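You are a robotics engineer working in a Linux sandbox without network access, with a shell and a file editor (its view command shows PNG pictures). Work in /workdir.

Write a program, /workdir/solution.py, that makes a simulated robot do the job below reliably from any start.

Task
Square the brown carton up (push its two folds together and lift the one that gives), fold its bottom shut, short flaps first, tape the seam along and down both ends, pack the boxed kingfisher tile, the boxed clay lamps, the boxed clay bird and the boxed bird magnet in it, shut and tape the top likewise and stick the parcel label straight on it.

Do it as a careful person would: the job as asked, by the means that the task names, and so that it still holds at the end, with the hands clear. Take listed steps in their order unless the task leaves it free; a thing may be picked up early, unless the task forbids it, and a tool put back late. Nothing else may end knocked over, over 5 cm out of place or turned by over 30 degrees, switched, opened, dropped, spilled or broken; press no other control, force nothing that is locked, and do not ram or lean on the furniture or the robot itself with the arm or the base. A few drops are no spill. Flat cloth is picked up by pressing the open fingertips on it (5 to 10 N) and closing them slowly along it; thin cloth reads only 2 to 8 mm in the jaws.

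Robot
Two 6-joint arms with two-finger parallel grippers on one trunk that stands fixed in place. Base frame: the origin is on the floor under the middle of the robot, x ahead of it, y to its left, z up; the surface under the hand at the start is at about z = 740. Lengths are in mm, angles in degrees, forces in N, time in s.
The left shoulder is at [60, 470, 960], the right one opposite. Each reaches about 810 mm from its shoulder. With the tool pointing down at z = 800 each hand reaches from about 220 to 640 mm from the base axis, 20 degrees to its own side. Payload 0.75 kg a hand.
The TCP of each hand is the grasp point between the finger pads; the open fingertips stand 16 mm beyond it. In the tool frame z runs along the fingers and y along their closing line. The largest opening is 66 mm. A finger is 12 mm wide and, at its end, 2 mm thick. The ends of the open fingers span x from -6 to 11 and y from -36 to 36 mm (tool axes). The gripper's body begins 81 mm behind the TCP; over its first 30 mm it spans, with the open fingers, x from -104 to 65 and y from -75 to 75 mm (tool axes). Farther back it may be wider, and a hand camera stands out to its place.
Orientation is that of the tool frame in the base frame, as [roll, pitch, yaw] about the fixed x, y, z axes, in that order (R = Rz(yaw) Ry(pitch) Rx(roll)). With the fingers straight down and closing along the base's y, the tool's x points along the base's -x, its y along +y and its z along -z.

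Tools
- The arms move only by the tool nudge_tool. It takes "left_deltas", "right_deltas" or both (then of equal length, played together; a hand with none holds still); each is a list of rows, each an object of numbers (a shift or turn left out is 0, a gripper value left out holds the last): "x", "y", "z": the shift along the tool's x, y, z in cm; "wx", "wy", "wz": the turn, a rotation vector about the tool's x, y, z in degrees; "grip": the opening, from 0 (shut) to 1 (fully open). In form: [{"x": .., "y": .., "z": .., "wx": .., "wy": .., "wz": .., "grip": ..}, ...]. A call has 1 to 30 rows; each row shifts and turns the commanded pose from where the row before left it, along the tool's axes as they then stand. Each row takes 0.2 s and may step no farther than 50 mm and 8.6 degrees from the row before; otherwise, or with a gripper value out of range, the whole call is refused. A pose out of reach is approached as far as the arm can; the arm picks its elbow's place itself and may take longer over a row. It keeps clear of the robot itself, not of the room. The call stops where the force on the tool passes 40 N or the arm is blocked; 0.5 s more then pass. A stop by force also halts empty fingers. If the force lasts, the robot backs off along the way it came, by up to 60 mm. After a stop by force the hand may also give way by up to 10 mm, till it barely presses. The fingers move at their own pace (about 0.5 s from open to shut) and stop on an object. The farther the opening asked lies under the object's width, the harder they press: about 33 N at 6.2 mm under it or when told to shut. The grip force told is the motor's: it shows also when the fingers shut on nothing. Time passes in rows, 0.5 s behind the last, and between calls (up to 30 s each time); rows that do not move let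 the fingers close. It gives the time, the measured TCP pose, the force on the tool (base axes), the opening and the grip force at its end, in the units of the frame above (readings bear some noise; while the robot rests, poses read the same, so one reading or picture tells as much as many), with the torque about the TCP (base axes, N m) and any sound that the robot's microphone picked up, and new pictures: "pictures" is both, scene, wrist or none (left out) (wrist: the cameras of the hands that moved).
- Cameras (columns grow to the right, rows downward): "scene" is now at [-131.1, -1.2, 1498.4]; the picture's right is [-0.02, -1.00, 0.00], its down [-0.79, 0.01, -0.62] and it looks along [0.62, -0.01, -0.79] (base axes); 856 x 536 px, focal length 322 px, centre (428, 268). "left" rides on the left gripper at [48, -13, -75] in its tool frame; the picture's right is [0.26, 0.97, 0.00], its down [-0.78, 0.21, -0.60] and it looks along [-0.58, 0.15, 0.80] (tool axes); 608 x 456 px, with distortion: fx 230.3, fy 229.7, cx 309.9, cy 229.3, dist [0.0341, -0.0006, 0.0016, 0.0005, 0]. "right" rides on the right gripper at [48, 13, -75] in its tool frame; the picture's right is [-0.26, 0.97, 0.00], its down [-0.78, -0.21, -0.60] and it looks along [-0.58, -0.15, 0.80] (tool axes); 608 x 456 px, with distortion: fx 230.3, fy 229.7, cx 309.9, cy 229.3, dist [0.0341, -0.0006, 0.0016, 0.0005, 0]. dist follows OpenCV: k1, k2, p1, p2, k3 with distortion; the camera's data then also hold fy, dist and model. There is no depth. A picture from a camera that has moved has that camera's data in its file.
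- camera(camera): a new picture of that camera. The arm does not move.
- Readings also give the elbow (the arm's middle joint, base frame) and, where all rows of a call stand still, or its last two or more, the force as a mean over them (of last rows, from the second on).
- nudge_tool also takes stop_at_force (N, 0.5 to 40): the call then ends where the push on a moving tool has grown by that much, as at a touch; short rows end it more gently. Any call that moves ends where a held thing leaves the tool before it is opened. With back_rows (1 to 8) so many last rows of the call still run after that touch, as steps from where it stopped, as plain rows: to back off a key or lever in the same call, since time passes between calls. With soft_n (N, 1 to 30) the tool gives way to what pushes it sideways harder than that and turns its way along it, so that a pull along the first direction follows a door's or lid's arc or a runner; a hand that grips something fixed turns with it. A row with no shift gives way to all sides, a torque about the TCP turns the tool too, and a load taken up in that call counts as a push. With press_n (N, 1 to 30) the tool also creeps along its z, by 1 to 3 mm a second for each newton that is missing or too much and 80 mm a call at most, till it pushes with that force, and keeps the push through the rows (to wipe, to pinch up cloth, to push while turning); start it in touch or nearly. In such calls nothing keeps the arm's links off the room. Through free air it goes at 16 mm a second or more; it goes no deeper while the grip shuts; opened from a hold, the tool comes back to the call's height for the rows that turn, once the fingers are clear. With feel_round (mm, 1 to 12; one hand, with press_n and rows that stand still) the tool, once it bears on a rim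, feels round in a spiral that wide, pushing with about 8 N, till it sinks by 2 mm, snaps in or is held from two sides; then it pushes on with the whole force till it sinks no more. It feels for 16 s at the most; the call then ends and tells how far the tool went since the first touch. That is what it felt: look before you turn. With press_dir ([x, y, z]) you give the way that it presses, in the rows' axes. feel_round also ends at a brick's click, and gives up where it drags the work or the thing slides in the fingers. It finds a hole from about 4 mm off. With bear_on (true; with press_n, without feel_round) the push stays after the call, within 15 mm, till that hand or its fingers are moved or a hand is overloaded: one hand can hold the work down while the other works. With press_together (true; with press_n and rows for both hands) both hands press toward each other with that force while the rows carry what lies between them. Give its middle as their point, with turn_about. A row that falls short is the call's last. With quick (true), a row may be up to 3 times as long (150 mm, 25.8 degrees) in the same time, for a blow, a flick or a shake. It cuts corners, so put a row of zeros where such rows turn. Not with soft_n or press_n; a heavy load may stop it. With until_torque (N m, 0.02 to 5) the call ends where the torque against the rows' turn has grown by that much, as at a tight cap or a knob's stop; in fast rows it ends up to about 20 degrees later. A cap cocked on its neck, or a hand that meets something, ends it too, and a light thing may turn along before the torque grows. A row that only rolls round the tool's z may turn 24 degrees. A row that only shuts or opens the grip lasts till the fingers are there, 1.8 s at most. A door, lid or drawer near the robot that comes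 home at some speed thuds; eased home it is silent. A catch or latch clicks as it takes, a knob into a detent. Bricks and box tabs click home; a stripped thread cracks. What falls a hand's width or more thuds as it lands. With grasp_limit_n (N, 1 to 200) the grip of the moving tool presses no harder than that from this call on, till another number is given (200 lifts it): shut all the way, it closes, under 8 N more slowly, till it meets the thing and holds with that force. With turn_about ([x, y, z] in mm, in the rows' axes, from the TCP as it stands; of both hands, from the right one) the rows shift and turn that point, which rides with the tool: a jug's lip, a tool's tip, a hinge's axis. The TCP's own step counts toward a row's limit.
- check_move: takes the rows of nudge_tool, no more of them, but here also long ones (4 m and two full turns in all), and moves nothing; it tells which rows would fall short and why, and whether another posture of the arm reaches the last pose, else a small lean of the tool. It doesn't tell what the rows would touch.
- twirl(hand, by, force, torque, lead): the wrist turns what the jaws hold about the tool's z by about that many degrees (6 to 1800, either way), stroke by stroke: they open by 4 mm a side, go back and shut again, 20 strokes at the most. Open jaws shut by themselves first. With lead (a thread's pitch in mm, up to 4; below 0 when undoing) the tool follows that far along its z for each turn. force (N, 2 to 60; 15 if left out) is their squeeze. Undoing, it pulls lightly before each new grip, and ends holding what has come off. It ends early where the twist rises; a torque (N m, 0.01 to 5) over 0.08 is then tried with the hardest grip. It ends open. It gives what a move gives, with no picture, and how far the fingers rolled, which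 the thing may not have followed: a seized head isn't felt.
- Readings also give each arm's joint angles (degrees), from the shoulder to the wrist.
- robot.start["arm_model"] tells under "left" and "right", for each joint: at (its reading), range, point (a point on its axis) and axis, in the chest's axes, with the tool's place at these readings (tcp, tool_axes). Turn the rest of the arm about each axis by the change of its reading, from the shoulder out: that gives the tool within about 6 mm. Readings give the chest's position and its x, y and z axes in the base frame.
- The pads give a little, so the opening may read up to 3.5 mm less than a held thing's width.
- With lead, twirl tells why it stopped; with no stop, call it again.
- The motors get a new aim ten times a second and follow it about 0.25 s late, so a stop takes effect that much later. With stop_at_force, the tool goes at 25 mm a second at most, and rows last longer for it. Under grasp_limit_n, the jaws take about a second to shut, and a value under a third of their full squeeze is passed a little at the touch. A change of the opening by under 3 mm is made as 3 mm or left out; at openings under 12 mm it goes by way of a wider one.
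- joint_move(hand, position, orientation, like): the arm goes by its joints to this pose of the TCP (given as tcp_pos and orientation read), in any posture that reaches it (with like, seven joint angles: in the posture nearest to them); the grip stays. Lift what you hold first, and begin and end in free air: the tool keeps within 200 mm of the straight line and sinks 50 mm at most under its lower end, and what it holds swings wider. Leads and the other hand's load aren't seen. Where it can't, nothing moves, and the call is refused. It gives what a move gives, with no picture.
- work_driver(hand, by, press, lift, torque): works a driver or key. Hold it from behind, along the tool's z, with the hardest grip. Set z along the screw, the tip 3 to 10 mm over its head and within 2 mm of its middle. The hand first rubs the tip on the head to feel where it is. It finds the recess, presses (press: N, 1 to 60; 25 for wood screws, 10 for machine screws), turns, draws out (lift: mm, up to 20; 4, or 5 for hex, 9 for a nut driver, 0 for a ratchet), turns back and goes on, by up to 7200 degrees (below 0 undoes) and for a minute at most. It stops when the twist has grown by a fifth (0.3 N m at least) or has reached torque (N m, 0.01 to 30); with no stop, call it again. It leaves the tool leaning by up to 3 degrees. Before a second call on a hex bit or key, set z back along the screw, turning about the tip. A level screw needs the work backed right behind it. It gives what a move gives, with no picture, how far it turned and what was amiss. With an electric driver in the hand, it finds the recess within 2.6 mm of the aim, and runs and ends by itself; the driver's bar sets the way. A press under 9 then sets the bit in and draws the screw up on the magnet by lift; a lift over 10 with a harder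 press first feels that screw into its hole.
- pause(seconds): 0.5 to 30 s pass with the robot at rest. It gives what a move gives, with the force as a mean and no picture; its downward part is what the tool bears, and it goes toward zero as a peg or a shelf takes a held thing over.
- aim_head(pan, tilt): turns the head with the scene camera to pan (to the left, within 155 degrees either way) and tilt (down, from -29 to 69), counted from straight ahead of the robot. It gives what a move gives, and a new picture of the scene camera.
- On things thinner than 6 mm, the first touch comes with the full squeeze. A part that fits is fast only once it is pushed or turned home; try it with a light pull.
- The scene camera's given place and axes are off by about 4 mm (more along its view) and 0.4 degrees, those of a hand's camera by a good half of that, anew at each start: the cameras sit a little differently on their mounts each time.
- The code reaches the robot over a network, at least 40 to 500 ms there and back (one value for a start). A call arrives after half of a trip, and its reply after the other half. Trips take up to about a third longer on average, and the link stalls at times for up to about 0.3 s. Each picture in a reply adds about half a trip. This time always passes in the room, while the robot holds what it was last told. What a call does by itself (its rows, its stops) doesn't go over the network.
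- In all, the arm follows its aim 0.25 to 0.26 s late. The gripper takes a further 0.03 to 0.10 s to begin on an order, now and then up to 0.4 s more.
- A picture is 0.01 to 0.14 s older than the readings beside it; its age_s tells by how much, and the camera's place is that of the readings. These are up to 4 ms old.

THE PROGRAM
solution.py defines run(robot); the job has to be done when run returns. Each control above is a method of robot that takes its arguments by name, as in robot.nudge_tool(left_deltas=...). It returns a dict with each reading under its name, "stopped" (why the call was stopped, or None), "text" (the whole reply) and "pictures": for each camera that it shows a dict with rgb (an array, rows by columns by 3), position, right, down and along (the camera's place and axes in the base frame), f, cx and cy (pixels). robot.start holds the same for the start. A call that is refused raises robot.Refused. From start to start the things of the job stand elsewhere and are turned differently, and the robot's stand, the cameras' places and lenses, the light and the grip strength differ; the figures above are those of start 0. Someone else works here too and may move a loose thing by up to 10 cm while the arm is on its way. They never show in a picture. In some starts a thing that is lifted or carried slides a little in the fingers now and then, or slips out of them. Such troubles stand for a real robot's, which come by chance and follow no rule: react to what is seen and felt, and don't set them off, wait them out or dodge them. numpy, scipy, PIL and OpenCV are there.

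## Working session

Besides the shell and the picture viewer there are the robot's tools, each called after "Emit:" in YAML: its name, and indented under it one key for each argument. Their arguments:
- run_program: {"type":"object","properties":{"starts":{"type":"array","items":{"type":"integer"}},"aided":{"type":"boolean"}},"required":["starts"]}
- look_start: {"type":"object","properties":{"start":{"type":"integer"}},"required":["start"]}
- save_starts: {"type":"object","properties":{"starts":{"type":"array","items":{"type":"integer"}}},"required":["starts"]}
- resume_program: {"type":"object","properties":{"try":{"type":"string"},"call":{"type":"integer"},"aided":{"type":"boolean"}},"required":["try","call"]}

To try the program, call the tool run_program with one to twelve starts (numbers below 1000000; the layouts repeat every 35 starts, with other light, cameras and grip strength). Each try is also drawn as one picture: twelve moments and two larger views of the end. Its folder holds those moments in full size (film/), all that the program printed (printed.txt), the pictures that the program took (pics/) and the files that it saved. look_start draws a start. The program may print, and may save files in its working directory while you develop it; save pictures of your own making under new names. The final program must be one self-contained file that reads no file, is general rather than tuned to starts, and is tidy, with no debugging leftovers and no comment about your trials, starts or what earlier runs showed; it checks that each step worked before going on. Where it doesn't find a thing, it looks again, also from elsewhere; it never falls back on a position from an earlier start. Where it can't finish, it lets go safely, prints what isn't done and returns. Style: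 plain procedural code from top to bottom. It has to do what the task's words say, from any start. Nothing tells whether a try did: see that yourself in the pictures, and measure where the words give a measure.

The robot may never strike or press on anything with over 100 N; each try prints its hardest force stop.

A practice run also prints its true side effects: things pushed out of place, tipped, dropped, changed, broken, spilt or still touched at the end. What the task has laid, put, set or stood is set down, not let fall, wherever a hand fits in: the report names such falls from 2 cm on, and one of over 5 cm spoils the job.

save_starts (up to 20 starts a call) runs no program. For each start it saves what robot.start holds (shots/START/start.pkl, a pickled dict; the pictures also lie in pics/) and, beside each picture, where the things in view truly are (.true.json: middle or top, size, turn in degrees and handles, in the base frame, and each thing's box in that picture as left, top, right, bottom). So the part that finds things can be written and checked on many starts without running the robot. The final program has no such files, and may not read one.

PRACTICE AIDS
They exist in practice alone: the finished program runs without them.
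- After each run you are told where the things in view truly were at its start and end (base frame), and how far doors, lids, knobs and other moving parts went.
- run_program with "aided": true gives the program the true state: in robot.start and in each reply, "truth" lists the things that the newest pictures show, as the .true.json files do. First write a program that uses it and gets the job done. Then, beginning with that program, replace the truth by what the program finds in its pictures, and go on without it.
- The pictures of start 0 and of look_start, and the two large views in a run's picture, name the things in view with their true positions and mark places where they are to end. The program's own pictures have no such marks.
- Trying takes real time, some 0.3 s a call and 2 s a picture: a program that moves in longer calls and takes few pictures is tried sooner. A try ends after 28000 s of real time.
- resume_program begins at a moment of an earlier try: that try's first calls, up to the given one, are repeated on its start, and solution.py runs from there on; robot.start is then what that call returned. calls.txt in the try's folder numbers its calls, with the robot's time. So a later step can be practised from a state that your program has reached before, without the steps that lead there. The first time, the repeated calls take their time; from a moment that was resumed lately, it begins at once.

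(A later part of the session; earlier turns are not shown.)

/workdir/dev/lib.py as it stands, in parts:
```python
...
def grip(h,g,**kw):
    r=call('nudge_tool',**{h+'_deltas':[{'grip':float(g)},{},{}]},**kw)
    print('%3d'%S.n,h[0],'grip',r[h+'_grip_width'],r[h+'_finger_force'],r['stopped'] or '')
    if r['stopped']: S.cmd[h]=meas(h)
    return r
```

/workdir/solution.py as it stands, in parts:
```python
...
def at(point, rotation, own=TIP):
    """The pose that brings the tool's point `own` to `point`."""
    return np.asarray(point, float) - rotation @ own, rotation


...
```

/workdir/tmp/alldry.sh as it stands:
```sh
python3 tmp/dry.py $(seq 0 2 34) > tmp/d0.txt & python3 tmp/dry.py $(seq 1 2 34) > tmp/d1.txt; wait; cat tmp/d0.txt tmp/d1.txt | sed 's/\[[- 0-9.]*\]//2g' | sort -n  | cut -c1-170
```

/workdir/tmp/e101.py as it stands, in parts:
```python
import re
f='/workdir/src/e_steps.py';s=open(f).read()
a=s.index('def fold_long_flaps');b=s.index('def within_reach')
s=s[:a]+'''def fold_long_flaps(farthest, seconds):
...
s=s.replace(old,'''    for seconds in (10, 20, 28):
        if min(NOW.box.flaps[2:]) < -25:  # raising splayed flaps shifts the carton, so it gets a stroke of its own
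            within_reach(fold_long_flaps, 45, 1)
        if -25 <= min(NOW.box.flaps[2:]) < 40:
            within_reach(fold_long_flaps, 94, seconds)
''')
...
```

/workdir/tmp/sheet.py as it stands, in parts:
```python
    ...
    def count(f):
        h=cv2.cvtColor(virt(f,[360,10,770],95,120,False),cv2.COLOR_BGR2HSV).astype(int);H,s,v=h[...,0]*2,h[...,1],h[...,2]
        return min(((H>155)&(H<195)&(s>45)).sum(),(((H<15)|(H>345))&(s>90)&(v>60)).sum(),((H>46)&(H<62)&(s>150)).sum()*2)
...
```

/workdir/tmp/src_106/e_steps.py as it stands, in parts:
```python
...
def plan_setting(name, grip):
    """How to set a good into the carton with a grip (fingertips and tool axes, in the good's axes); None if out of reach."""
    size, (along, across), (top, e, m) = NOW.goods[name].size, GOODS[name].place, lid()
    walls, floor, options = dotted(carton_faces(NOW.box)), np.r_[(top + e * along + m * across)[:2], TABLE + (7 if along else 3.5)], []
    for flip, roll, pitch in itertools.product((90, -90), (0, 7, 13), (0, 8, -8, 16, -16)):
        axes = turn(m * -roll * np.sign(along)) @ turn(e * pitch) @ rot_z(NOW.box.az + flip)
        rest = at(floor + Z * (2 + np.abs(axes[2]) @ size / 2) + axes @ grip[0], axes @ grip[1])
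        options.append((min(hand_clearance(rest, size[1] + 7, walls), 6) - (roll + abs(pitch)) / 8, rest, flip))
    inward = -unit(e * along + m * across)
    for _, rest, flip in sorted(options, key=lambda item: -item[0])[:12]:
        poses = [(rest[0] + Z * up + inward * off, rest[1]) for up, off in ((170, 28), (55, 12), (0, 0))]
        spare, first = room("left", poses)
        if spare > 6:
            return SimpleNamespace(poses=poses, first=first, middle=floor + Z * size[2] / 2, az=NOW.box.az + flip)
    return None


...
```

View /workdir/tmp/a.png

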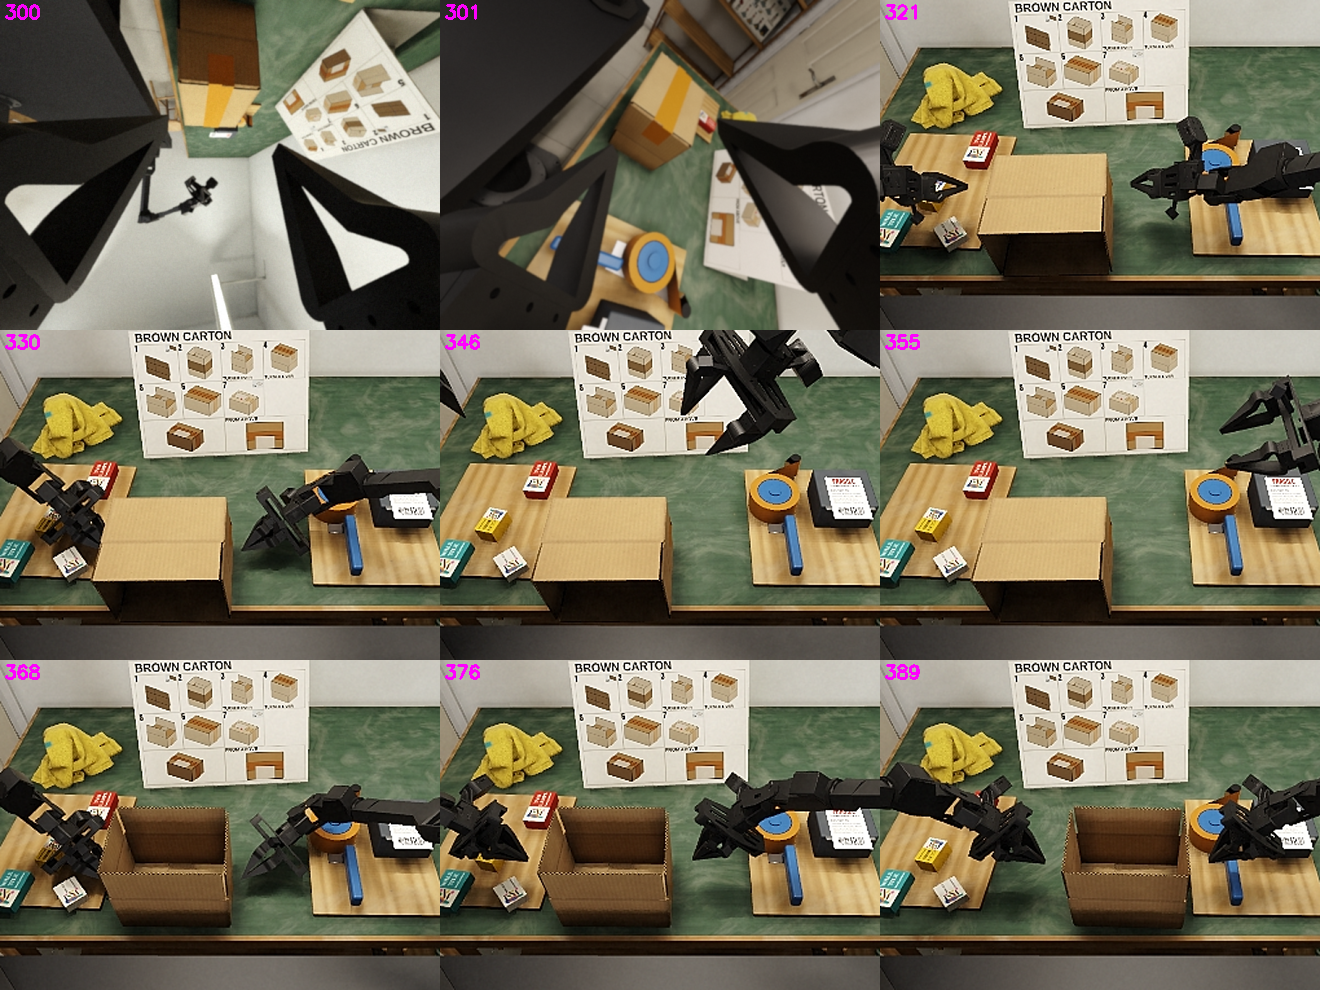

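```bash
cd /workdir && python - <<'E'
p='/workdir/src/e_steps.py';s=open(p).read()
a='''        rest = at(floor + Z * (2 + np.abs(axes[2]) @ size / 2) + axes @ grip[0], axes @ grip[1])
'''
b='''        height = min(2 + np.abs(axes[2]) @ size / 2, 12 + size[2] / 2)  # a slanting good levels out between the pads as it lands
        rest = at(floor + Z * height + axes @ grip[0], axes @ grip[1])
'''
assert s.count(a)==1
open(p,'w').write(s.replace(a,b))
E
python tmp/build.py solution.py && python tmp/lint.py solution.py; diff tmp/solution_106.py solution.py; timeout 500 sh tmp/alldry.sh | grep -E 'FAIL|clear|pack' | cut -c1-150; wc -l tmp/d0.txt tmp/d1.txt; cp solution.py tmp/solution_107.py; rm -rf tmp/src_107; cp -r src tmp/src_107
```

```text
2350 lines
unused globals {'pack'}
longest 165 prints ['print("The", hand, "hand could not be cleared:", reason)', 'print("Stopped:", reason)', 'print("Not done:", ", ".join(NOW.flaws + undone))'] False
2041c2041,2042
<         rest = at(floor + Z * (2 + np.abs(axes[2]) @ size / 2) + axes @ grip[0], axes @ grip[1])
---
>         height = min(2 + np.abs(axes[2]) @ size / 2, 12 + size[2] / 2)  # a slanting good levels out between the pads as it lands
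>         rest = at(floor + Z * height + axes @ grip[0], axes @ grip[1])
4 [415.  11.] G11.1 ['l8,0', 'r3,0'] pack2:l=6 label:r=6
12 [484.  70.] G11.1 ['tileclear -3'] label:r=5
16 [472.  39.] G11.1 ['r0,18'] pack1:l=7 label:r=5
19 [405.   3.] G11.1  pack2:l=6
23 [474.  65.] G11.1  pack1:l=7 label:r=5
  18 tmp/d0.txt
  16 tmp/d1.txt
  34 total
```

Emit:
run_program:
  starts: [1044,1045,1046,1048,1049,1052,1054,1055,1058,1060,1061,1078]

```text
start 1044: the program ran to its end; ended at 1241 s after 717 calls; force stops 0; side effects: none; picture: runs/107_start1044/film.png
truly, at the start (base frame, mm): brown carton middle [470.0, 53.0, 742.0], turned -103.0 degrees; boxed kingfisher tile middle [405.0, 220.0, 765.0], turned -162.0 degrees; brown carton inside top [426.0, 63.0, 818.0], turned -103.0 degrees; boxed clay lamps middle [342.0, 377.0, 767.0], turned 176.0 degrees; boxed clay bird middle [590.0, 397.0, 770.0], turned 57.0 degrees; boxed bird magnet middle [479.0, 445.0, 763.0], turned 133.0 degrees; parcel label middle [480.0, -434.0, 827.0], turned -96.0 degrees; brown carton back bottom flap middle [350.0, -73.0, 751.0], turned to 0.0 degrees (shut 90.0, open 0.0); order ware board middle [473.0, 324.0, 746.0], turned -93.0 degrees; brown carton back wall middle [436.0, -93.0, 751.0], turned to 178.0 degrees (shut 90.0, open 0.0); brown carton front bottom flap middle [383.0, 73.0, 742.0], turned to 0.0 degrees (shut 90.0, open 0.0); brown carton left bottom flap middle [394.0, 101.0, 748.0], turned to 0.0 degrees (shut 90.0, open 0.0); brown carton left wall middle [477.0, 82.0, 748.0], turned to 2.0 degrees (shut 90.0, open 0.0); brown carton back top flap middle [523.0, -113.0, 751.0], turned to 0.0 degrees (shut 90.0, open 0.0); brown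 carton front top flap middle [556.0, 33.0, 742.0], turned to 0.0 degrees (shut 90.0, open 0.0); brown carton left top flap middle [559.0, 63.0, 748.0], turned to 0.0 degrees (shut 90.0, open 0.0)
truly, at the end (base frame, mm): brown carton middle [436.0, 16.0, 792.0], turned -91.0 degrees; parcel label middle [324.0, 17.0, 845.0], turned 1.0 degrees; brown carton left top flap middle [361.0, 85.0, 839.0], turned to 89.9 degrees (shut 90.0, open 0.0); brown carton right top flap middle [358.0, -52.0, 839.0], turned to 89.9 degrees (shut 90.0, open 0.0); blue tape gun middle [478.0, -298.0, 781.0], turned -6.0 degrees; brown carton left wall middle [361.0, 123.0, 792.0], turned to 89.7 degrees (shut 90.0, open 0.0); brown carton right wall middle [358.0, -90.0, 792.0], turned to 89.7 degrees (shut 90.0, open 0.0); order ware board middle [475.0, 331.0, 746.0], turned -93.0 degrees; label feeder middle [506.0, -436.0, 789.0], turned -96.0 degrees; packing ware board middle [482.0, -367.0, 746.0], turned -96.0 degrees; brown carton back top flap middle [321.0, 17.0, 843.0], turned to 90.2 degrees (shut 90.0, open 0.0); brown carton front top flap middle [398.0, 16.0, 843.0], turned to 90.2 degrees (shut 90.0, open 0.0); brown carton back wall middle [283.0, 18.0, 792.0], turned to 90.3 degrees (shut 90.0, open 0.0)
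truly, parts that move: brown carton back bottom flap turns from 90 (shut) to 0 (open) degrees: 0 at the start, -1.4 to 90.3 on the way, 90.1 at the end; brown carton back wall turns from 90 (shut) to 0 (open) degrees: 178 at the start, 45 to 178 on the way, 90.3 at the end; brown carton front bottom flap turns from 90 (shut) to 0 (open) degrees: 0 at the start, -1.5 to 90.3 on the way, 90 at the end; brown carton left bottom flap turns from 90 (shut) to 0 (open) degrees: 0 at the start, -1.4 to 146.2 on the way, 89.7 at the end; brown carton left wall turns from 90 (shut) to 0 (open) degrees: 2 at the start, 2 to 135 on the way, 89.7 at the end; brown carton back top flap turns from 90 (shut) to 0 (open) degrees: 0 at the start, -96.3 to 90.3 on the way, 90.2 at the end; brown carton front top flap turns from 90 (shut) to 0 (open) degrees: 0 at the start, -96.1 to 90.3 on the way, 90.2 at the end; brown carton left top flap turns from 90 (shut) to 0 (open) degrees: 0 at the start, -74.9 to 145.2 on the way, 89.9 at the end

start 1045: the program ran to its end; ended at 1090 s after 668 calls; force stops 0; side effects: none; picture: runs/107_start1045/film.png
truly, at the start (base frame, mm): brown carton middle [466.0, 204.0, 742.0], turned -97.0 degrees; boxed kingfisher tile middle [390.0, 388.0, 765.0], turned 34.0 degrees; brown carton inside top [421.0, 210.0, 818.0], turned -97.0 degrees; boxed clay lamps middle [608.0, 396.0, 767.0], turned 79.0 degrees; boxed clay bird middle [591.0, 508.0, 770.0], turned -9.0 degrees; boxed bird magnet middle [490.0, 583.0, 763.0], turned -17.0 degrees; parcel label middle [482.0, -274.0, 827.0], turned -93.0 degrees; brown carton back bottom flap middle [359.0, 67.0, 751.0], turned to 0.0 degrees (shut 90.0, open 0.0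); brown carton back wall middle [447.0, 56.0, 751.0], turned to 178.0 degrees (shut 90.0, open 0.0); order ware board middle [463.0, 478.0, 746.0], turned -88.0 degrees; brown carton front bottom flap middle [377.0, 215.0, 742.0], turned to 0.0 degrees (shut 90.0, open 0.0); brown carton left bottom flap middle [385.0, 245.0, 748.0], turned to 0.0 degrees (shut 90.0, open 0.0); brown carton back top flap middle [535.0, 44.0, 751.0], turned to 0.0 degrees (shut 90.0, open 0.0); blue tape gun middle [484.0, -141.0, 781.0], turned -3.0 degrees; brown carton left wall middle [469.0, 234.0, 748.0], turned to 2.0 degrees (shut 90.0, open 0.0); brown carton left top flap middle [554.0, 224.0, 748.0], turned to 0.0 degrees (shut 90.0, open 0.0)
truly, at the end (base frame, mm): brown carton middle [435.0, 58.0, 792.0], turned -91.0 degrees; parcel label middle [325.0, 49.0, 845.0], turned 3.0 degrees; brown carton right top flap middle [357.0, -12.0, 839.0], turned to 90.0 degrees (shut 90.0, open 0.0); brown carton left top flap middle [360.0, 126.0, 839.0], turned to 90.0 degrees (shut 90.0, open 0.0); label feeder middle [508.0, -275.0, 789.0], turned -93.0 degrees; brown carton right wall middle [357.0, -50.0, 792.0], turned to 88.7 degrees (shut 90.0, open 0.0); brown carton left wall middle [360.0, 164.0, 792.0], turned to 88.7 degrees (shut 90.0, open 0.0); blue tape gun middle [483.0, -137.0, 781.0], turned -5.0 degrees; packing ware board middle [481.0, -208.0, 746.0], turned -93.0 degrees; brown carton back top flap middle [320.0, 56.0, 843.0], turned to 90.3 degrees (shut 90.0, open 0.0); order ware board middle [463.0, 478.0, 746.0], turned -88.0 degrees; brown carton front top flap middle [397.0, 58.0, 843.0], turned to 90.3 degrees (shut 90.0, open 0.0); brown carton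 back wall middle [282.0, 57.0, 792.0], turned to 91.3 degrees (shut 90.0, open 0.0)
truly, parts that move: brown carton back bottom flap turns from 90 (shut) to 0 (open) degrees: 0 at the start, -5.3 to 90.3 on the way, 90.1 at the end; brown carton back wall turns from 90 (shut) to 0 (open) degrees: 178 at the start, 45 to 178 on the way, 91.3 at the end; brown carton front bottom flap turns from 90 (shut) to 0 (open) degrees: 0 at the start, 0 to 90.3 on the way, 90 at the end; brown carton left bottom flap turns from 90 (shut) to 0 (open) degrees: 0 at the start, 0 to 147.8 on the way, 89.7 at the end; brown carton back top flap turns from 90 (shut) to 0 (open) degrees: 0 at the start, -96.8 to 90.3 on the way, 90.3 at the end; brown carton left wall turns from 90 (shut) to 0 (open) degrees: 2 at the start, 2 to 135 on the way, 88.7 at the end; brown carton left top flap turns from 90 (shut) to 0 (open) degrees: 0 at the start, -79.5 to 148.7 on the way, 90 at the end; brown carton front top flap turns from 90 (shut) to 0 (open) degrees: 0 at the start, -103.4 to 90.4 on the way, 90.3 at the end

start 1046: the program ran to its end; ended at 1295 s after 675 calls; force stops 0; side effects: none; picture: runs/107_start1046/film.png
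truly, at the start (base frame, mm): brown carton middle [483.0, 56.0, 742.0], turned -89.0 degrees; boxed kingfisher tile middle [430.0, 244.0, 765.0], turned 6.0 degrees; brown carton inside top [438.0, 55.0, 818.0], turned -89.0 degrees; boxed clay lamps middle [571.0, 229.0, 767.0], turned 90.0 degrees; boxed clay bird middle [454.0, 434.0, 770.0], turned 28.0 degrees; boxed bird magnet middle [359.0, 347.0, 763.0], turned 9.0 degrees; parcel label middle [461.0, -432.0, 827.0], turned -92.0 degrees; brown carton back bottom flap middle [396.0, -95.0, 751.0], turned to 0.0 degrees (shut 90.0, open 0.0); brown carton front bottom flap middle [394.0, 55.0, 742.0], turned to 0.0 degrees (shut 90.0, open 0.0); brown carton left bottom flap middle [397.0, 85.0, 748.0], turned to 0.0 degrees (shut 90.0, open 0.0); brown carton back wall middle [485.0, -94.0, 751.0], turned to 178.0 degrees (shut 90.0, open 0.0); brown carton left wall middle [482.0, 86.0, 748.0], turned to 2.0 degrees (shut 90.0, open 0.0); order ware board middle [493.0, 335.0, 746.0], turned -94.0 degrees; brown carton back top flap middle [574.0, -92.0, 751.0], turned to 0.0 degrees (shut 90.0, open 0.0); brown carton front top flap middle [571.0, 58.0, 742.0], turned to 0.0 degrees (shut 90.0, open 0.0); brown carton left top flap middle [567.0, 88.0, 748.0], turned to 0.0 degrees (shut 90.0, open 0.0)
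truly, at the end (base frame, mm): brown carton middle [446.0, 17.0, 792.0], turned -90.0 degrees; parcel label middle [336.0, 13.0, 845.0], turned 1.0 degrees; blue tape gun middle [449.0, -302.0, 781.0], turned -1.0 degrees; brown carton right top flap middle [368.0, -52.0, 839.0], turned to 89.9 degrees (shut 90.0, open 0.0); brown carton left top flap middle [370.0, 85.0, 839.0], turned to 89.9 degrees (shut 90.0, open 0.0); brown carton right wall middle [368.0, -90.0, 792.0], turned to 89.4 degrees (shut 90.0, open 0.0); brown carton left wall middle [370.0, 124.0, 792.0], turned to 89.4 degrees (shut 90.0, open 0.0); label feeder middle [487.0, -433.0, 789.0], turned -92.0 degrees; order ware board middle [493.0, 335.0, 746.0], turned -94.0 degrees; packing ware board middle [459.0, -366.0, 746.0], turned -92.0 degrees; brown carton back top flap middle [331.0, 16.0, 843.0], turned to 90.2 degrees (shut 90.0, open 0.0); brown carton front top flap middle [408.0, 17.0, 843.0], turned to 90.2 degrees (shut 90.0, open 0.0); brown carton back wall middle [292.0, 16.0, 792.0], turned to 90.6 degrees (shut 90.0, open 0.0)
truly, parts that move: brown carton back bottom flap turns from 90 (shut) to 0 (open) degrees: 0 at the start, -1.5 to 90.3 on the way, 90.1 at the end; brown carton front bottom flap turns from 90 (shut) to 0 (open) degrees: 0 at the start, -1.4 to 90.3 on the way, 90 at the end; brown carton left bottom flap turns from 90 (shut) to 0 (open) degrees: 0 at the start, -2.1 to 146.2 on the way, 89.7 at the end; brown carton back wall turns from 90 (shut) to 0 (open) degrees: 178 at the start, 45 to 178 on the way, 90.6 at the end; brown carton left wall turns from 90 (shut) to 0 (open) degrees: 2 at the start, 2 to 135 on the way, 89.4 at the end; brown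 carton back top flap turns from 90 (shut) to 0 (open) degrees: 0 at the start, -99.7 to 90.3 on the way, 90.2 at the end; brown carton front top flap turns from 90 (shut) to 0 (open) degrees: 0 at the start, -95.9 to 90.3 on the way, 90.2 at the end; brown carton left top flap turns from 90 (shut) to 0 (open) degrees: 0 at the start, -74.7 to 145.8 on the way, 89.9 at the end

start 1048: the program ran to its end; ended at 1306 s after 735 calls; force stops 0; side effects: none; picture: runs/107_start1048/film.png
truly, at the start (base frame, mm): brown carton middle [463.0, 39.0, 742.0], turned -90.0 degrees; boxed kingfisher tile middle [334.0, 393.0, 765.0], turned 84.0 degrees; brown carton inside top [418.0, 39.0, 818.0], turned -90.0 degrees; boxed clay lamps middle [482.0, 284.0, 767.0], turned -133.0 degrees; boxed clay bird middle [335.0, 261.0, 770.0], turned 53.0 degrees; boxed bird magnet middle [521.0, 439.0, 763.0], turned 111.0 degrees; parcel label middle [466.0, -426.0, 827.0], turned -93.0 degrees; brown carton back bottom flap middle [374.0, -111.0, 751.0], turned to 0.0 degrees (shut 90.0, open 0.0); brown carton front bottom flap middle [374.0, 39.0, 742.0], turned to 0.0 degrees (shut 90.0, open 0.0); brown carton back wall middle [463.0, -111.0, 751.0], turned to 178.0 degrees (shut 90.0, open 0.0); brown carton left bottom flap middle [378.0, 69.0, 748.0], turned to 0.0 degrees (shut 90.0, open 0.0); brown carton left wall middle [463.0, 69.0, 748.0], turned to 2.0 degrees (shut 90.0, open 0.0); brown carton back top flap middle [551.0, -111.0, 751.0], turned to 0.0 degrees (shut 90.0, open 0.0); brown carton front top flap middle [552.0, 39.0, 742.0], turned to 0.0 degrees (shut 90.0, open 0.0); brown carton left top flap middle [548.0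, 69.0, 748.0], turned to 0.0 degrees (shut 90.0, open 0.0); blue tape gun middle [465.0, -294.0, 781.0], turned -3.0 degrees
truly, at the end (base frame, mm): brown carton middle [434.0, 16.0, 792.0], turned -90.0 degrees; parcel label middle [322.0, 17.0, 845.0], turned 2.0 degrees; brown carton right top flap middle [357.0, -53.0, 839.0], turned to 89.9 degrees (shut 90.0, open 0.0); brown carton left top flap middle [357.0, 84.0, 839.0], turned to 89.9 degrees (shut 90.0, open 0.0); blue tape gun middle [459.0, -294.0, 781.0], turned -2.0 degrees; brown carton right wall middle [357.0, -91.0, 792.0], turned to 89.6 degrees (shut 90.0, open 0.0); brown carton left wall middle [356.0, 122.0, 792.0], turned to 89.6 degrees (shut 90.0, open 0.0); order ware board middle [466.0, 331.0, 746.0], turned -92.0 degrees; label feeder middle [492.0, -428.0, 789.0], turned -93.0 degrees; packing ware board middle [464.0, -360.0, 746.0], turned -93.0 degrees; brown carton back top flap middle [318.0, 15.0, 843.0], turned to 90.2 degrees (shut 90.0, open 0.0); brown carton front top flap middle [395.0, 16.0, 843.0], turned to 90.2 degrees (shut 90.0, open 0.0); brown carton back wall middle [280.0, 15.0, 792.0], turned to 90.4 degrees (shut 90.0, open 0.0)
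truly, parts that move: brown carton back bottom flap turns from 90 (shut) to 0 (open) degrees: 0 at the start, -1.5 to 90.3 on the way, 90.1 at the end; brown carton front bottom flap turns from 90 (shut) to 0 (open) degrees: 0 at the start, -1.5 to 90.3 on the way, 90 at the end; brown carton back wall turns from 90 (shut) to 0 (open) degrees: 178 at the start, 45 to 178 on the way, 90.4 at the end; brown carton left bottom flap turns from 90 (shut) to 0 (open) degrees: 0 at the start, -0.1 to 146.4 on the way, 89.7 at the end; brown carton left wall turns from 90 (shut) to 0 (open) degrees: 2 at the start, 2 to 135 on the way, 89.6 at the end; brown carton back top flap turns from 90 (shut) to 0 (open) degrees: 0 at the start, -98.5 to 90.3 on the way, 90.2 at the end; brown carton front top flap turns from 90 (shut) to 0 (open) degrees: 0 at the start, -97.6 to 90.3 on the way, 90.2 at the end; brown carton left top flap turns from 90 (shut) to 0 (open) degrees: 0 at the start, -76.1 to 145.7 on the way, 89.9 at the end

start 1049: the program ran to its end; ended at 1449 s after 886 calls; force stops 0; side effects: none; picture: runs/107_start1049/film.png
truly, at the start (base frame, mm): brown carton middle [449.0, 169.0, 742.0], turned -101.0 degrees; boxed kingfisher tile middle [372.0, 353.0, 765.0], turned 78.0 degrees; brown carton inside top [405.0, 177.0, 818.0], turned -101.0 degrees; boxed clay lamps middle [535.0, 414.0, 767.0], turned -1.0 degrees; boxed clay bird middle [379.0, 467.0, 770.0], turned 153.0 degrees; boxed bird magnet middle [477.0, 578.0, 763.0], turned -52.0 degrees; parcel label middle [477.0, -339.0, 827.0], turned -85.0 degrees; brown carton back bottom flap middle [332.0, 39.0, 751.0], turned to 0.0 degrees (shut 90.0, open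 0.0); brown carton back wall middle [419.0, 22.0, 751.0], turned to 178.0 degrees (shut 90.0, open 0.0); brown carton back top flap middle [506.0, 4.0, 751.0], turned to 0.0 degrees (shut 90.0, open 0.0); brown carton front bottom flap middle [362.0, 186.0, 742.0], turned to 0.0 degrees (shut 90.0, open 0.0); brown carton left bottom flap middle [371.0, 215.0, 748.0], turned to 0.0 degrees (shut 90.0, open 0.0); brown carton left wall middle [455.0, 198.0, 748.0], turned to 2.0 degrees (shut 90.0, open 0.0); blue tape gun middle [460.0, -207.0, 781.0], turned 5.0 degrees; brown carton front top flap middle [536.0, 151.0, 742.0], turned to 0.0 degrees (shut 90.0, open 0.0); brown carton left top flap middle [538.0, 181.0, 748.0], turned to 0.0 degrees (shut 90.0, open 0.0)
truly, at the end (base frame, mm): brown carton middle [272.0, 16.0, 792.0], turned 88.0 degrees; parcel label middle [319.0, 9.0, 845.0], turned 1.0 degrees; brown carton left top flap middle [346.0, -52.0, 839.0], turned to 90.0 degrees (shut 90.0, open 0.0); brown carton right top flap middle [352.0, 85.0, 839.0], turned to 90.0 degrees (shut 90.0, open 0.0); label feeder middle [495.0, -337.0, 789.0], turned -85.0 degrees; brown carton left wall middle [346.0, -90.0, 792.0], turned to 88.0 degrees (shut 90.0, open 0.0); brown carton right wall middle [353.0, 123.0, 792.0], turned to 88.0 degrees (shut 90.0, open 0.0); blue tape gun middle [468.0, -201.0, 781.0], turned 6.0 degrees; packing ware board middle [466.0, -273.0, 746.0], turned -85.0 degrees; brown carton front top flap middle [310.0, 15.0, 843.0], turned to 90.3 degrees (shut 90.0, open 0.0); order ware board middle [470.0, 446.0, 746.0], turned -91.0 degrees; brown carton back top flap middle [388.0, 18.0, 843.0], turned to 90.3 degrees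 (shut 90.0, open 0.0); brown carton back wall middle [426.0, 16.0, 792.0], turned to 92.0 degrees (shut 90.0, open 0.0)
truly, parts that move: brown carton back bottom flap turns from 90 (shut) to 0 (open) degrees: 0 at the start, -4.9 to 90.3 on the way, 90 at the end; brown carton back wall turns from 90 (shut) to 0 (open) degrees: 178 at the start, 45 to 178 on the way, 92 at the end; brown carton back top flap turns from 90 (shut) to 0 (open) degrees: 0 at the start, -100.2 to 90.3 on the way, 90.3 at the end; brown carton front bottom flap turns from 90 (shut) to 0 (open) degrees: 0 at the start, -1.5 to 90.3 on the way, 90.1 at the end; brown carton left bottom flap turns from 90 (shut) to 0 (open) degrees: 0 at the start, -1.7 to 144.9 on the way, 89.7 at the end; brown carton left wall turns from 90 (shut) to 0 (open) degrees: 2 at the start, 2 to 135 on the way, 88 at the end; brown carton front top flap turns from 90 (shut) to 0 (open) degrees: 0 at the start, -99.2 to 90.3 on the way, 90.3 at the end; brown carton left top flap turns from 90 (shut) to 0 (open) degrees: 0 at the start, -76.7 to 143.6 on the way, 90 at the end

start 1052: the program ran to its end; ended at 1601 s after 835 calls; force stops 0; side effects: none; picture: runs/107_start1052/film.png
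truly, at the start (base frame, mm): brown carton middle [427.0, 198.0, 742.0], turned -83.0 degrees; boxed kingfisher tile middle [319.0, 405.0, 765.0], turned -72.0 degrees; brown carton inside top [382.0, 193.0, 818.0], turned -83.0 degrees; boxed clay lamps middle [528.0, 418.0, 767.0], turned 177.0 degrees; boxed clay bird middle [359.0, 514.0, 770.0], turned 142.0 degrees; boxed bird magnet middle [520.0, 492.0, 763.0], turned -14.0 degrees; parcel label middle [451.0, -274.0, 827.0], turned -86.0 degrees; brown carton back bottom flap middle [357.0, 39.0, 751.0], turned to 0.0 degrees (shut 90.0, open 0.0); brown carton back wall middle [445.0, 50.0, 751.0], turned to 178.0 degrees (shut 90.0, open 0.0); brown carton front bottom flap middle [338.0, 187.0, 742.0], turned to 0.0 degrees (shut 90.0, open 0.0); order ware board middle [425.0, 479.0, 746.0], turned -95.0 degrees; brown carton left bottom flap middle [339.0, 218.0, 748.0], turned to 0.0 degrees (shut 90.0, open 0.0); blue tape gun middle [435.0, -142.0, 781.0], turned 4.0 degrees; brown carton left wall middle [423.0, 228.0, 748.0], turned to 2.0 degrees (shut 90.0, open 0.0); brown carton back top flap middle [533.0, 61.0, 751.0], turned to 0.0 degrees (shut 90.0, open 0.0); brown carton left top flap middle [507.0, 239.0, 748.0], turned to 0.0 degrees (shut 90.0, open 0.0)
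truly, at the end (base frame, mm): brown carton middle [430.0, 47.0, 792.0], turned -92.0 degrees; parcel label middle [320.0, 45.0, 845.0], turned -1.0 degrees; brown carton right top flap middle [350.0, -20.0, 839.0], turned to 89.9 degrees (shut 90.0, open 0.0); label feeder middle [476.0, -272.0, 789.0], turned -86.0 degrees; brown carton left top flap middle [357.0, 117.0, 839.0], turned to 90.0 degrees (shut 90.0, open 0.0); brown carton right wall middle [349.0, -58.0, 792.0], turned to 88.9 degrees (shut 90.0, open 0.0); blue tape gun middle [431.0, -144.0, 781.0], turned 6.0 degrees; brown carton left wall middle [358.0, 155.0, 792.0], turned to 88.9 degrees (shut 90.0, open 0.0); packing ware board middle [440.0, -208.0, 746.0], turned -86.0 degrees; order ware board middle [425.0, 479.0, 746.0], turned -95.0 degrees; brown carton back top flap middle [315.0, 49.0, 843.0], turned to 90.2 degrees (shut 90.0, open 0.0); brown carton front top flap middle [392.0, 48.0, 843.0], turned to 90.3 degrees (shut 90.0, open 0.0); brown carton back wall middle [277.0, 50.0, 792.0], turned to 91.1 degrees (shut 90.0, open 0.0)
truly, parts that move: brown carton back bottom flap turns from 90 (shut) to 0 (open) degrees: 0 at the start, -5.8 to 90.3 on the way, 90.1 at the end; brown carton back wall turns from 90 (shut) to 0 (open) degrees: 178 at the start, 45 to 178 on the way, 91.1 at the end; brown carton front bottom flap turns from 90 (shut) to 0 (open) degrees: 0 at the start, 0 to 90.3 on the way, 90 at the end; brown carton left bottom flap turns from 90 (shut) to 0 (open) degrees: 0 at the start, 0 to 145.4 on the way, 89.7 at the end; brown carton left wall turns from 90 (shut) to 0 (open) degrees: 2 at the start, 2 to 135 on the way, 88.9 at the end; brown carton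 back top flap turns from 90 (shut) to 0 (open) degrees: 0 at the start, -97.7 to 90.3 on the way, 90.2 at the end; brown carton left top flap turns from 90 (shut) to 0 (open) degrees: 0 at the start, -79.2 to 148.2 on the way, 90 at the end; brown carton front top flap turns from 90 (shut) to 0 (open) degrees: 0 at the start, -103 to 90.3 on the way, 90.3 at the end

start 1054: the program ran to its end; ended at 1596 s after 917 calls; force stops 0; side effects: none; picture: runs/107_start1054/film.png
truly, at the start (base frame, mm): brown carton middle [415.0, 11.0, 742.0], turned -81.0 degrees; boxed kingfisher tile middle [318.0, 200.0, 765.0], turned -107.0 degrees; brown carton inside top [371.0, 4.0, 818.0], turned -81.0 degrees; boxed clay lamps middle [581.0, 233.0, 767.0], turned -30.0 degrees; boxed clay bird middle [355.0, 369.0, 770.0], turned 150.0 degrees; boxed bird magnet middle [455.0, 370.0, 763.0], turned 63.0 degrees; parcel label middle [432.0, -473.0, 827.0], turned -93.0 degrees; brown carton back bottom flap middle [351.0, -151.0, 751.0], turned to 0.0 degrees (shut 90.0, open 0.0); brown carton front bottom flap middle [327.0, -3.0, 742.0], turned to 0.0 degrees (shut 90.0, open 0.0); brown carton back wall middle [439.0, -137.0, 751.0], turned to 178.0 degrees (shut 90.0, open 0.0); brown carton left bottom flap middle [326.0, 27.0, 748.0], turned to 0.0 degrees (shut 90.0, open 0.0); brown carton left wall middle [410.0, 41.0, 748.0], turned to 2.0 degrees (shut 90.0, open 0.0); brown carton back top flap middle [527.0, -122.0, 751.0], turned to 0.0 degrees (shut 90.0, open 0.0); brown carton front top flap middle [502.0, 26.0, 742.0], turned to 0.0 degrees (shut 90.0, open 0.0); brown carton left top flap middle [494.0, 55.0, 748.0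], turned to 0.0 degrees (shut 90.0, open 0.0); blue tape gun middle [432.0, -341.0, 781.0], turned -3.0 degrees
truly, at the end (base frame, mm): brown carton middle [285.0, 16.0, 792.0], turned 89.0 degrees; parcel label middle [328.0, 20.0, 845.0], turned -1.0 degrees; blue tape gun middle [432.0, -341.0, 781.0], turned -3.0 degrees; brown carton left top flap middle [360.0, -53.0, 839.0], turned to 89.9 degrees (shut 90.0, open 0.0); brown carton right top flap middle [363.0, 84.0, 839.0], turned to 89.9 degrees (shut 90.0, open 0.0); brown carton left wall middle [360.0, -91.0, 792.0], turned to 89.3 degrees (shut 90.0, open 0.0); brown carton right wall middle [363.0, 122.0, 792.0], turned to 89.3 degrees (shut 90.0, open 0.0); order ware board middle [445.0, 301.0, 746.0], turned -86.0 degrees; packing ware board middle [434.0, -407.0, 746.0], turned -93.0 degrees; label feeder middle [462.0, -474.0, 789.0], turned -93.0 degrees; brown carton front top flap middle [323.0, 15.0, 843.0], turned to 90.2 degrees (shut 90.0, open 0.0); brown carton back top flap middle [400.0, 15.0, 843.0], turned to 90.2 degrees (shut 90.0, open 0.0); brown carton back wall middle [438.0, 15.0, 792.0], turned to 90.7 degrees (shut 90.0, open 0.0)
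truly, parts that move: brown carton back bottom flap turns from 90 (shut) to 0 (open) degrees: 0 at the start, -1.5 to 90.3 on the way, 90 at the end; brown carton front bottom flap turns from 90 (shut) to 0 (open) degrees: 0 at the start, -1.5 to 90.3 on the way, 90 at the end; brown carton back wall turns from 90 (shut) to 0 (open) degrees: 178 at the start, 45 to 178 on the way, 90.7 at the end; brown carton left bottom flap turns from 90 (shut) to 0 (open) degrees: 0 at the start, -1.3 to 146.6 on the way, 89.7 at the end; brown carton left wall turns from 90 (shut) to 0 (open) degrees: 2 at the start, 2 to 135 on the way, 89.3 at the end; brown carton back top flap turns from 90 (shut) to 0 (open) degrees: 0 at the start, -99.5 to 90.3 on the way, 90.2 at the end; brown carton front top flap turns from 90 (shut) to 0 (open) degrees: 0 at the start, -97.6 to 90.3 on the way, 90.2 at the end; brown carton left top flap turns from 90 (shut) to 0 (open) degrees: 0 at the start, -76.2 to 144.2 on the way, 89.9 at the end

start 1055: the program ran to its end; ended at 1490 s after 687 calls; force stops 0; side effects: none; picture: runs/107_start1055/film.png
truly, at the start (base frame, mm): brown carton middle [481.0, 15.0, 742.0], turned -100.0 degrees; boxed kingfisher tile middle [337.0, 226.0, 765.0], turned -30.0 degrees; brown carton inside top [437.0, 22.0, 818.0], turned -100.0 degrees; boxed clay lamps middle [484.0, 201.0, 767.0], turned -70.0 degrees; boxed clay bird middle [497.0, 388.0, 770.0], turned -37.0 degrees; boxed bird magnet middle [618.0, 171.0, 763.0], turned 134.0 degrees; parcel label middle [464.0, -457.0, 827.0], turned -93.0 degrees; brown carton back bottom flap middle [369.0, -118.0, 751.0], turned to 0.0 degrees (shut 90.0, open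 0.0); brown carton left bottom flap middle [403.0, 59.0, 748.0], turned to 0.0 degrees (shut 90.0, open 0.0); order ware board middle [475.0, 280.0, 746.0], turned -90.0 degrees; brown carton back wall middle [456.0, -133.0, 751.0], turned to 178.0 degrees (shut 90.0, open 0.0); brown carton front bottom flap middle [394.0, 30.0, 742.0], turned to 0.0 degrees (shut 90.0, open 0.0); brown carton left wall middle [486.0, 45.0, 748.0], turned to 2.0 degrees (shut 90.0, open 0.0); brown carton back top flap middle [544.0, -148.0, 751.0], turned to 0.0 degrees (shut 90.0, open 0.0); blue tape gun middle [465.0, -324.0, 781.0], turned -3.0 degrees; brown carton left top flap middle [570.0, 30.0, 748.0], turned to 0.0 degrees (shut 90.0, open 0.0)
truly, at the end (base frame, mm): brown carton middle [444.0, 17.0, 792.0], turned -90.0 degrees; parcel label middle [333.0, 7.0, 845.0], turned 2.0 degrees; brown carton right top flap middle [367.0, -52.0, 839.0], turned to 89.9 degrees (shut 90.0, open 0.0); brown carton left top flap middle [368.0, 85.0, 839.0], turned to 89.9 degrees (shut 90.0, open 0.0); blue tape gun middle [461.0, -324.0, 781.0], turned -4.0 degrees; brown carton right wall middle [367.0, -90.0, 792.0], turned to 89.3 degrees (shut 90.0, open 0.0); brown carton left wall middle [368.0, 123.0, 792.0], turned to 89.3 degrees (shut 90.0, open 0.0); order ware board middle [475.0, 281.0, 746.0], turned -90.0 degrees; label feeder middle [489.0, -458.0, 789.0], turned -93.0 degrees; packing ware board middle [462.0, -390.0, 746.0], turned -93.0 degrees; brown carton back top flap middle [329.0, 16.0, 843.0], turned to 90.2 degrees (shut 90.0, open 0.0); brown carton front top flap middle [406.0, 17.0, 843.0], turned to 90.3 degrees (shut 90.0, open 0.0); brown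 carton back wall middle [291.0, 16.0, 792.0], turned to 90.7 degrees (shut 90.0, open 0.0)
truly, parts that move: brown carton back bottom flap turns from 90 (shut) to 0 (open) degrees: 0 at the start, -0.8 to 90.3 on the way, 90.1 at the end; brown carton left bottom flap turns from 90 (shut) to 0 (open) degrees: 0 at the start, -1.4 to 147.8 on the way, 89.7 at the end; brown carton back wall turns from 90 (shut) to 0 (open) degrees: 178 at the start, 45 to 178 on the way, 90.7 at the end; brown carton front bottom flap turns from 90 (shut) to 0 (open) degrees: 0 at the start, 0 to 90.3 on the way, 90 at the end; brown carton left wall turns from 90 (shut) to 0 (open) degrees: 2 at the start, 2 to 135 on the way, 89.3 at the end; brown carton back top flap turns from 90 (shut) to 0 (open) degrees: 0 at the start, -99.1 to 90.3 on the way, 90.2 at the end; brown carton left top flap turns from 90 (shut) to 0 (open) degrees: 0 at the start, -75 to 146.5 on the way, 89.9 at the end; brown carton right bottom flap turns from 90 (shut) to 0 (open) degrees: -0 at the start, -1.4 to 141 on the way, 89.7 at the end

start 1058: the program ran to its end; ended at 627 s after 282 calls; force stops 0; side effects: none; picture: runs/107_start1058/film.png
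truly, at the start (base frame, mm): brown carton middle [451.0, 2.0, 742.0], turned -80.0 degrees; boxed kingfisher tile middle [507.0, 282.0, 765.0], turned 27.0 degrees; brown carton inside top [407.0, -6.0, 818.0], turned -80.0 degrees; boxed clay lamps middle [326.0, 187.0, 767.0], turned -97.0 degrees; boxed clay bird middle [392.0, 410.0, 770.0], turned 46.0 degrees; boxed bird magnet middle [527.0, 409.0, 763.0], turned 56.0 degrees; parcel label middle [499.0, -486.0, 827.0], turned -85.0 degrees; order ware board middle [454.0, 282.0, 746.0], turned -89.0 degrees; brown carton left bottom flap middle [362.0, 16.0, 748.0], turned to 0.0 degrees (shut 90.0, open 0.0); brown carton front bottom flap middle [363.0, -14.0, 742.0], turned to 0.0 degrees (shut 90.0, open 0.0); brown carton back bottom flap middle [389.0, -162.0, 751.0], turned to 0.0 degrees (shut 90.0, open 0.0); brown carton left wall middle [445.0, 31.0, 748.0], turned to 2.0 degrees (shut 90.0, open 0.0); brown carton back wall middle [477.0, -146.0, 751.0], turned to 178.0 degrees (shut 90.0, open 0.0); brown carton left top flap middle [529.0, 46.0, 748.0], turned to 0.0 degrees (shut 90.0, open 0.0); brown carton front top flap middle [538.0, 17.0, 742.0], turned to 0.0 degrees (shut 90.0, open 0.0); brown carton back top flap middle [564.0, -131.0, 751.0], turned to 0.0 degrees (shut 90.0, open 0.0)
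truly, at the end (base frame, mm): brown carton middle [335.0, -83.0, 866.0], turned -40.0 degrees; boxed kingfisher tile middle [507.0, 282.0, 765.0], turned 27.0 degrees; brown carton inside top [384.0, -25.0, 911.0], turned -40.0 degrees; boxed clay lamps middle [326.0, 187.0, 767.0], turned -97.0 degrees; boxed clay bird middle [392.0, 410.0, 770.0], turned 46.0 degrees; boxed bird magnet middle [527.0, 409.0, 763.0], turned 56.0 degrees; parcel label middle [499.0, -486.0, 827.0], turned -85.0 degrees; brown carton left bottom flap middle [333.0, 17.0, 914.0], turned to 88.6 degrees (shut 90.0, open 0.0); brown carton front bottom flap middle [354.0, -60.0, 940.0], turned to 53.3 degrees (shut 90.0, open 0.0); brown carton back bottom flap middle [418.0, 7.0, 940.0], turned to 53.3 degrees (shut 90.0, open 0.0); brown carton left wall middle [305.0, 43.0, 866.0], turned to 88.0 degrees (shut 90.0, open 0.0); brown carton right bottom flap middle [439.0, -70.0, 914.0], turned to 88.6 degrees (shut 90.0, open 0.0); brown carton back wall middle [438.0, 31.0, 866.0], turned to 92.0 degrees (shut 90.0, open 0.0); blue tape gun middle [500.0, -347.0, 781.0], turned 15.0 degrees; label feeder middle [524.0, -483.0, 789.0], turned -85.0 degrees; brown carton right wall middle [468.0, -96.0, 866.0], turned to 88.0 degrees (shut 90.0, open 0.0)
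truly, parts that move: brown carton left bottom flap turns from 90 (shut) to 0 (open) degrees: 0 at the start, -3 to 145 on the way, 88.6 at the end; brown carton front bottom flap turns from 90 (shut) to 0 (open) degrees: 0 at the start, 0 to 90.3 on the way, 53.3 at the end; brown carton back bottom flap turns from 90 (shut) to 0 (open) degrees: 0 at the start, -1.7 to 90.3 on the way, 53.3 at the end; brown carton left wall turns from 90 (shut) to 0 (open) degrees: 2 at the start, 2 to 135 on the way, 88 at the end; brown carton back wall turns from 90 (shut) to 0 (open) degrees: 178 at the start, 45 to 178 on the way, 92 at the end; brown carton left top flap turns from 90 (shut) to 0 (open) degrees: 0 at the start, 0 to 0 on the way, 0 at the end; brown carton front top flap turns from 90 (shut) to 0 (open) degrees: 0 at the start, 0 to 1.7 on the way, 1.4 at the end; brown carton back top flap turns from 90 (shut) to 0 (open) degrees: 0 at the start, 0 to 1.4 on the way, 0.8 at the end
Stopped: a pose is out of reach
Not done: tape the bottom, turn the carton over, open the top, pack the boxed kingfisher tile, pack the boxed clay lamps, pack the boxed clay bird, pack the boxed bird magnet, fold the top shut, tape the top, stick the label on, look the label over

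start 1060: the program ran to its end; ended at 1329 s after 818 calls; force stops 0; side effects: none; picture: runs/107_start1060/film.png
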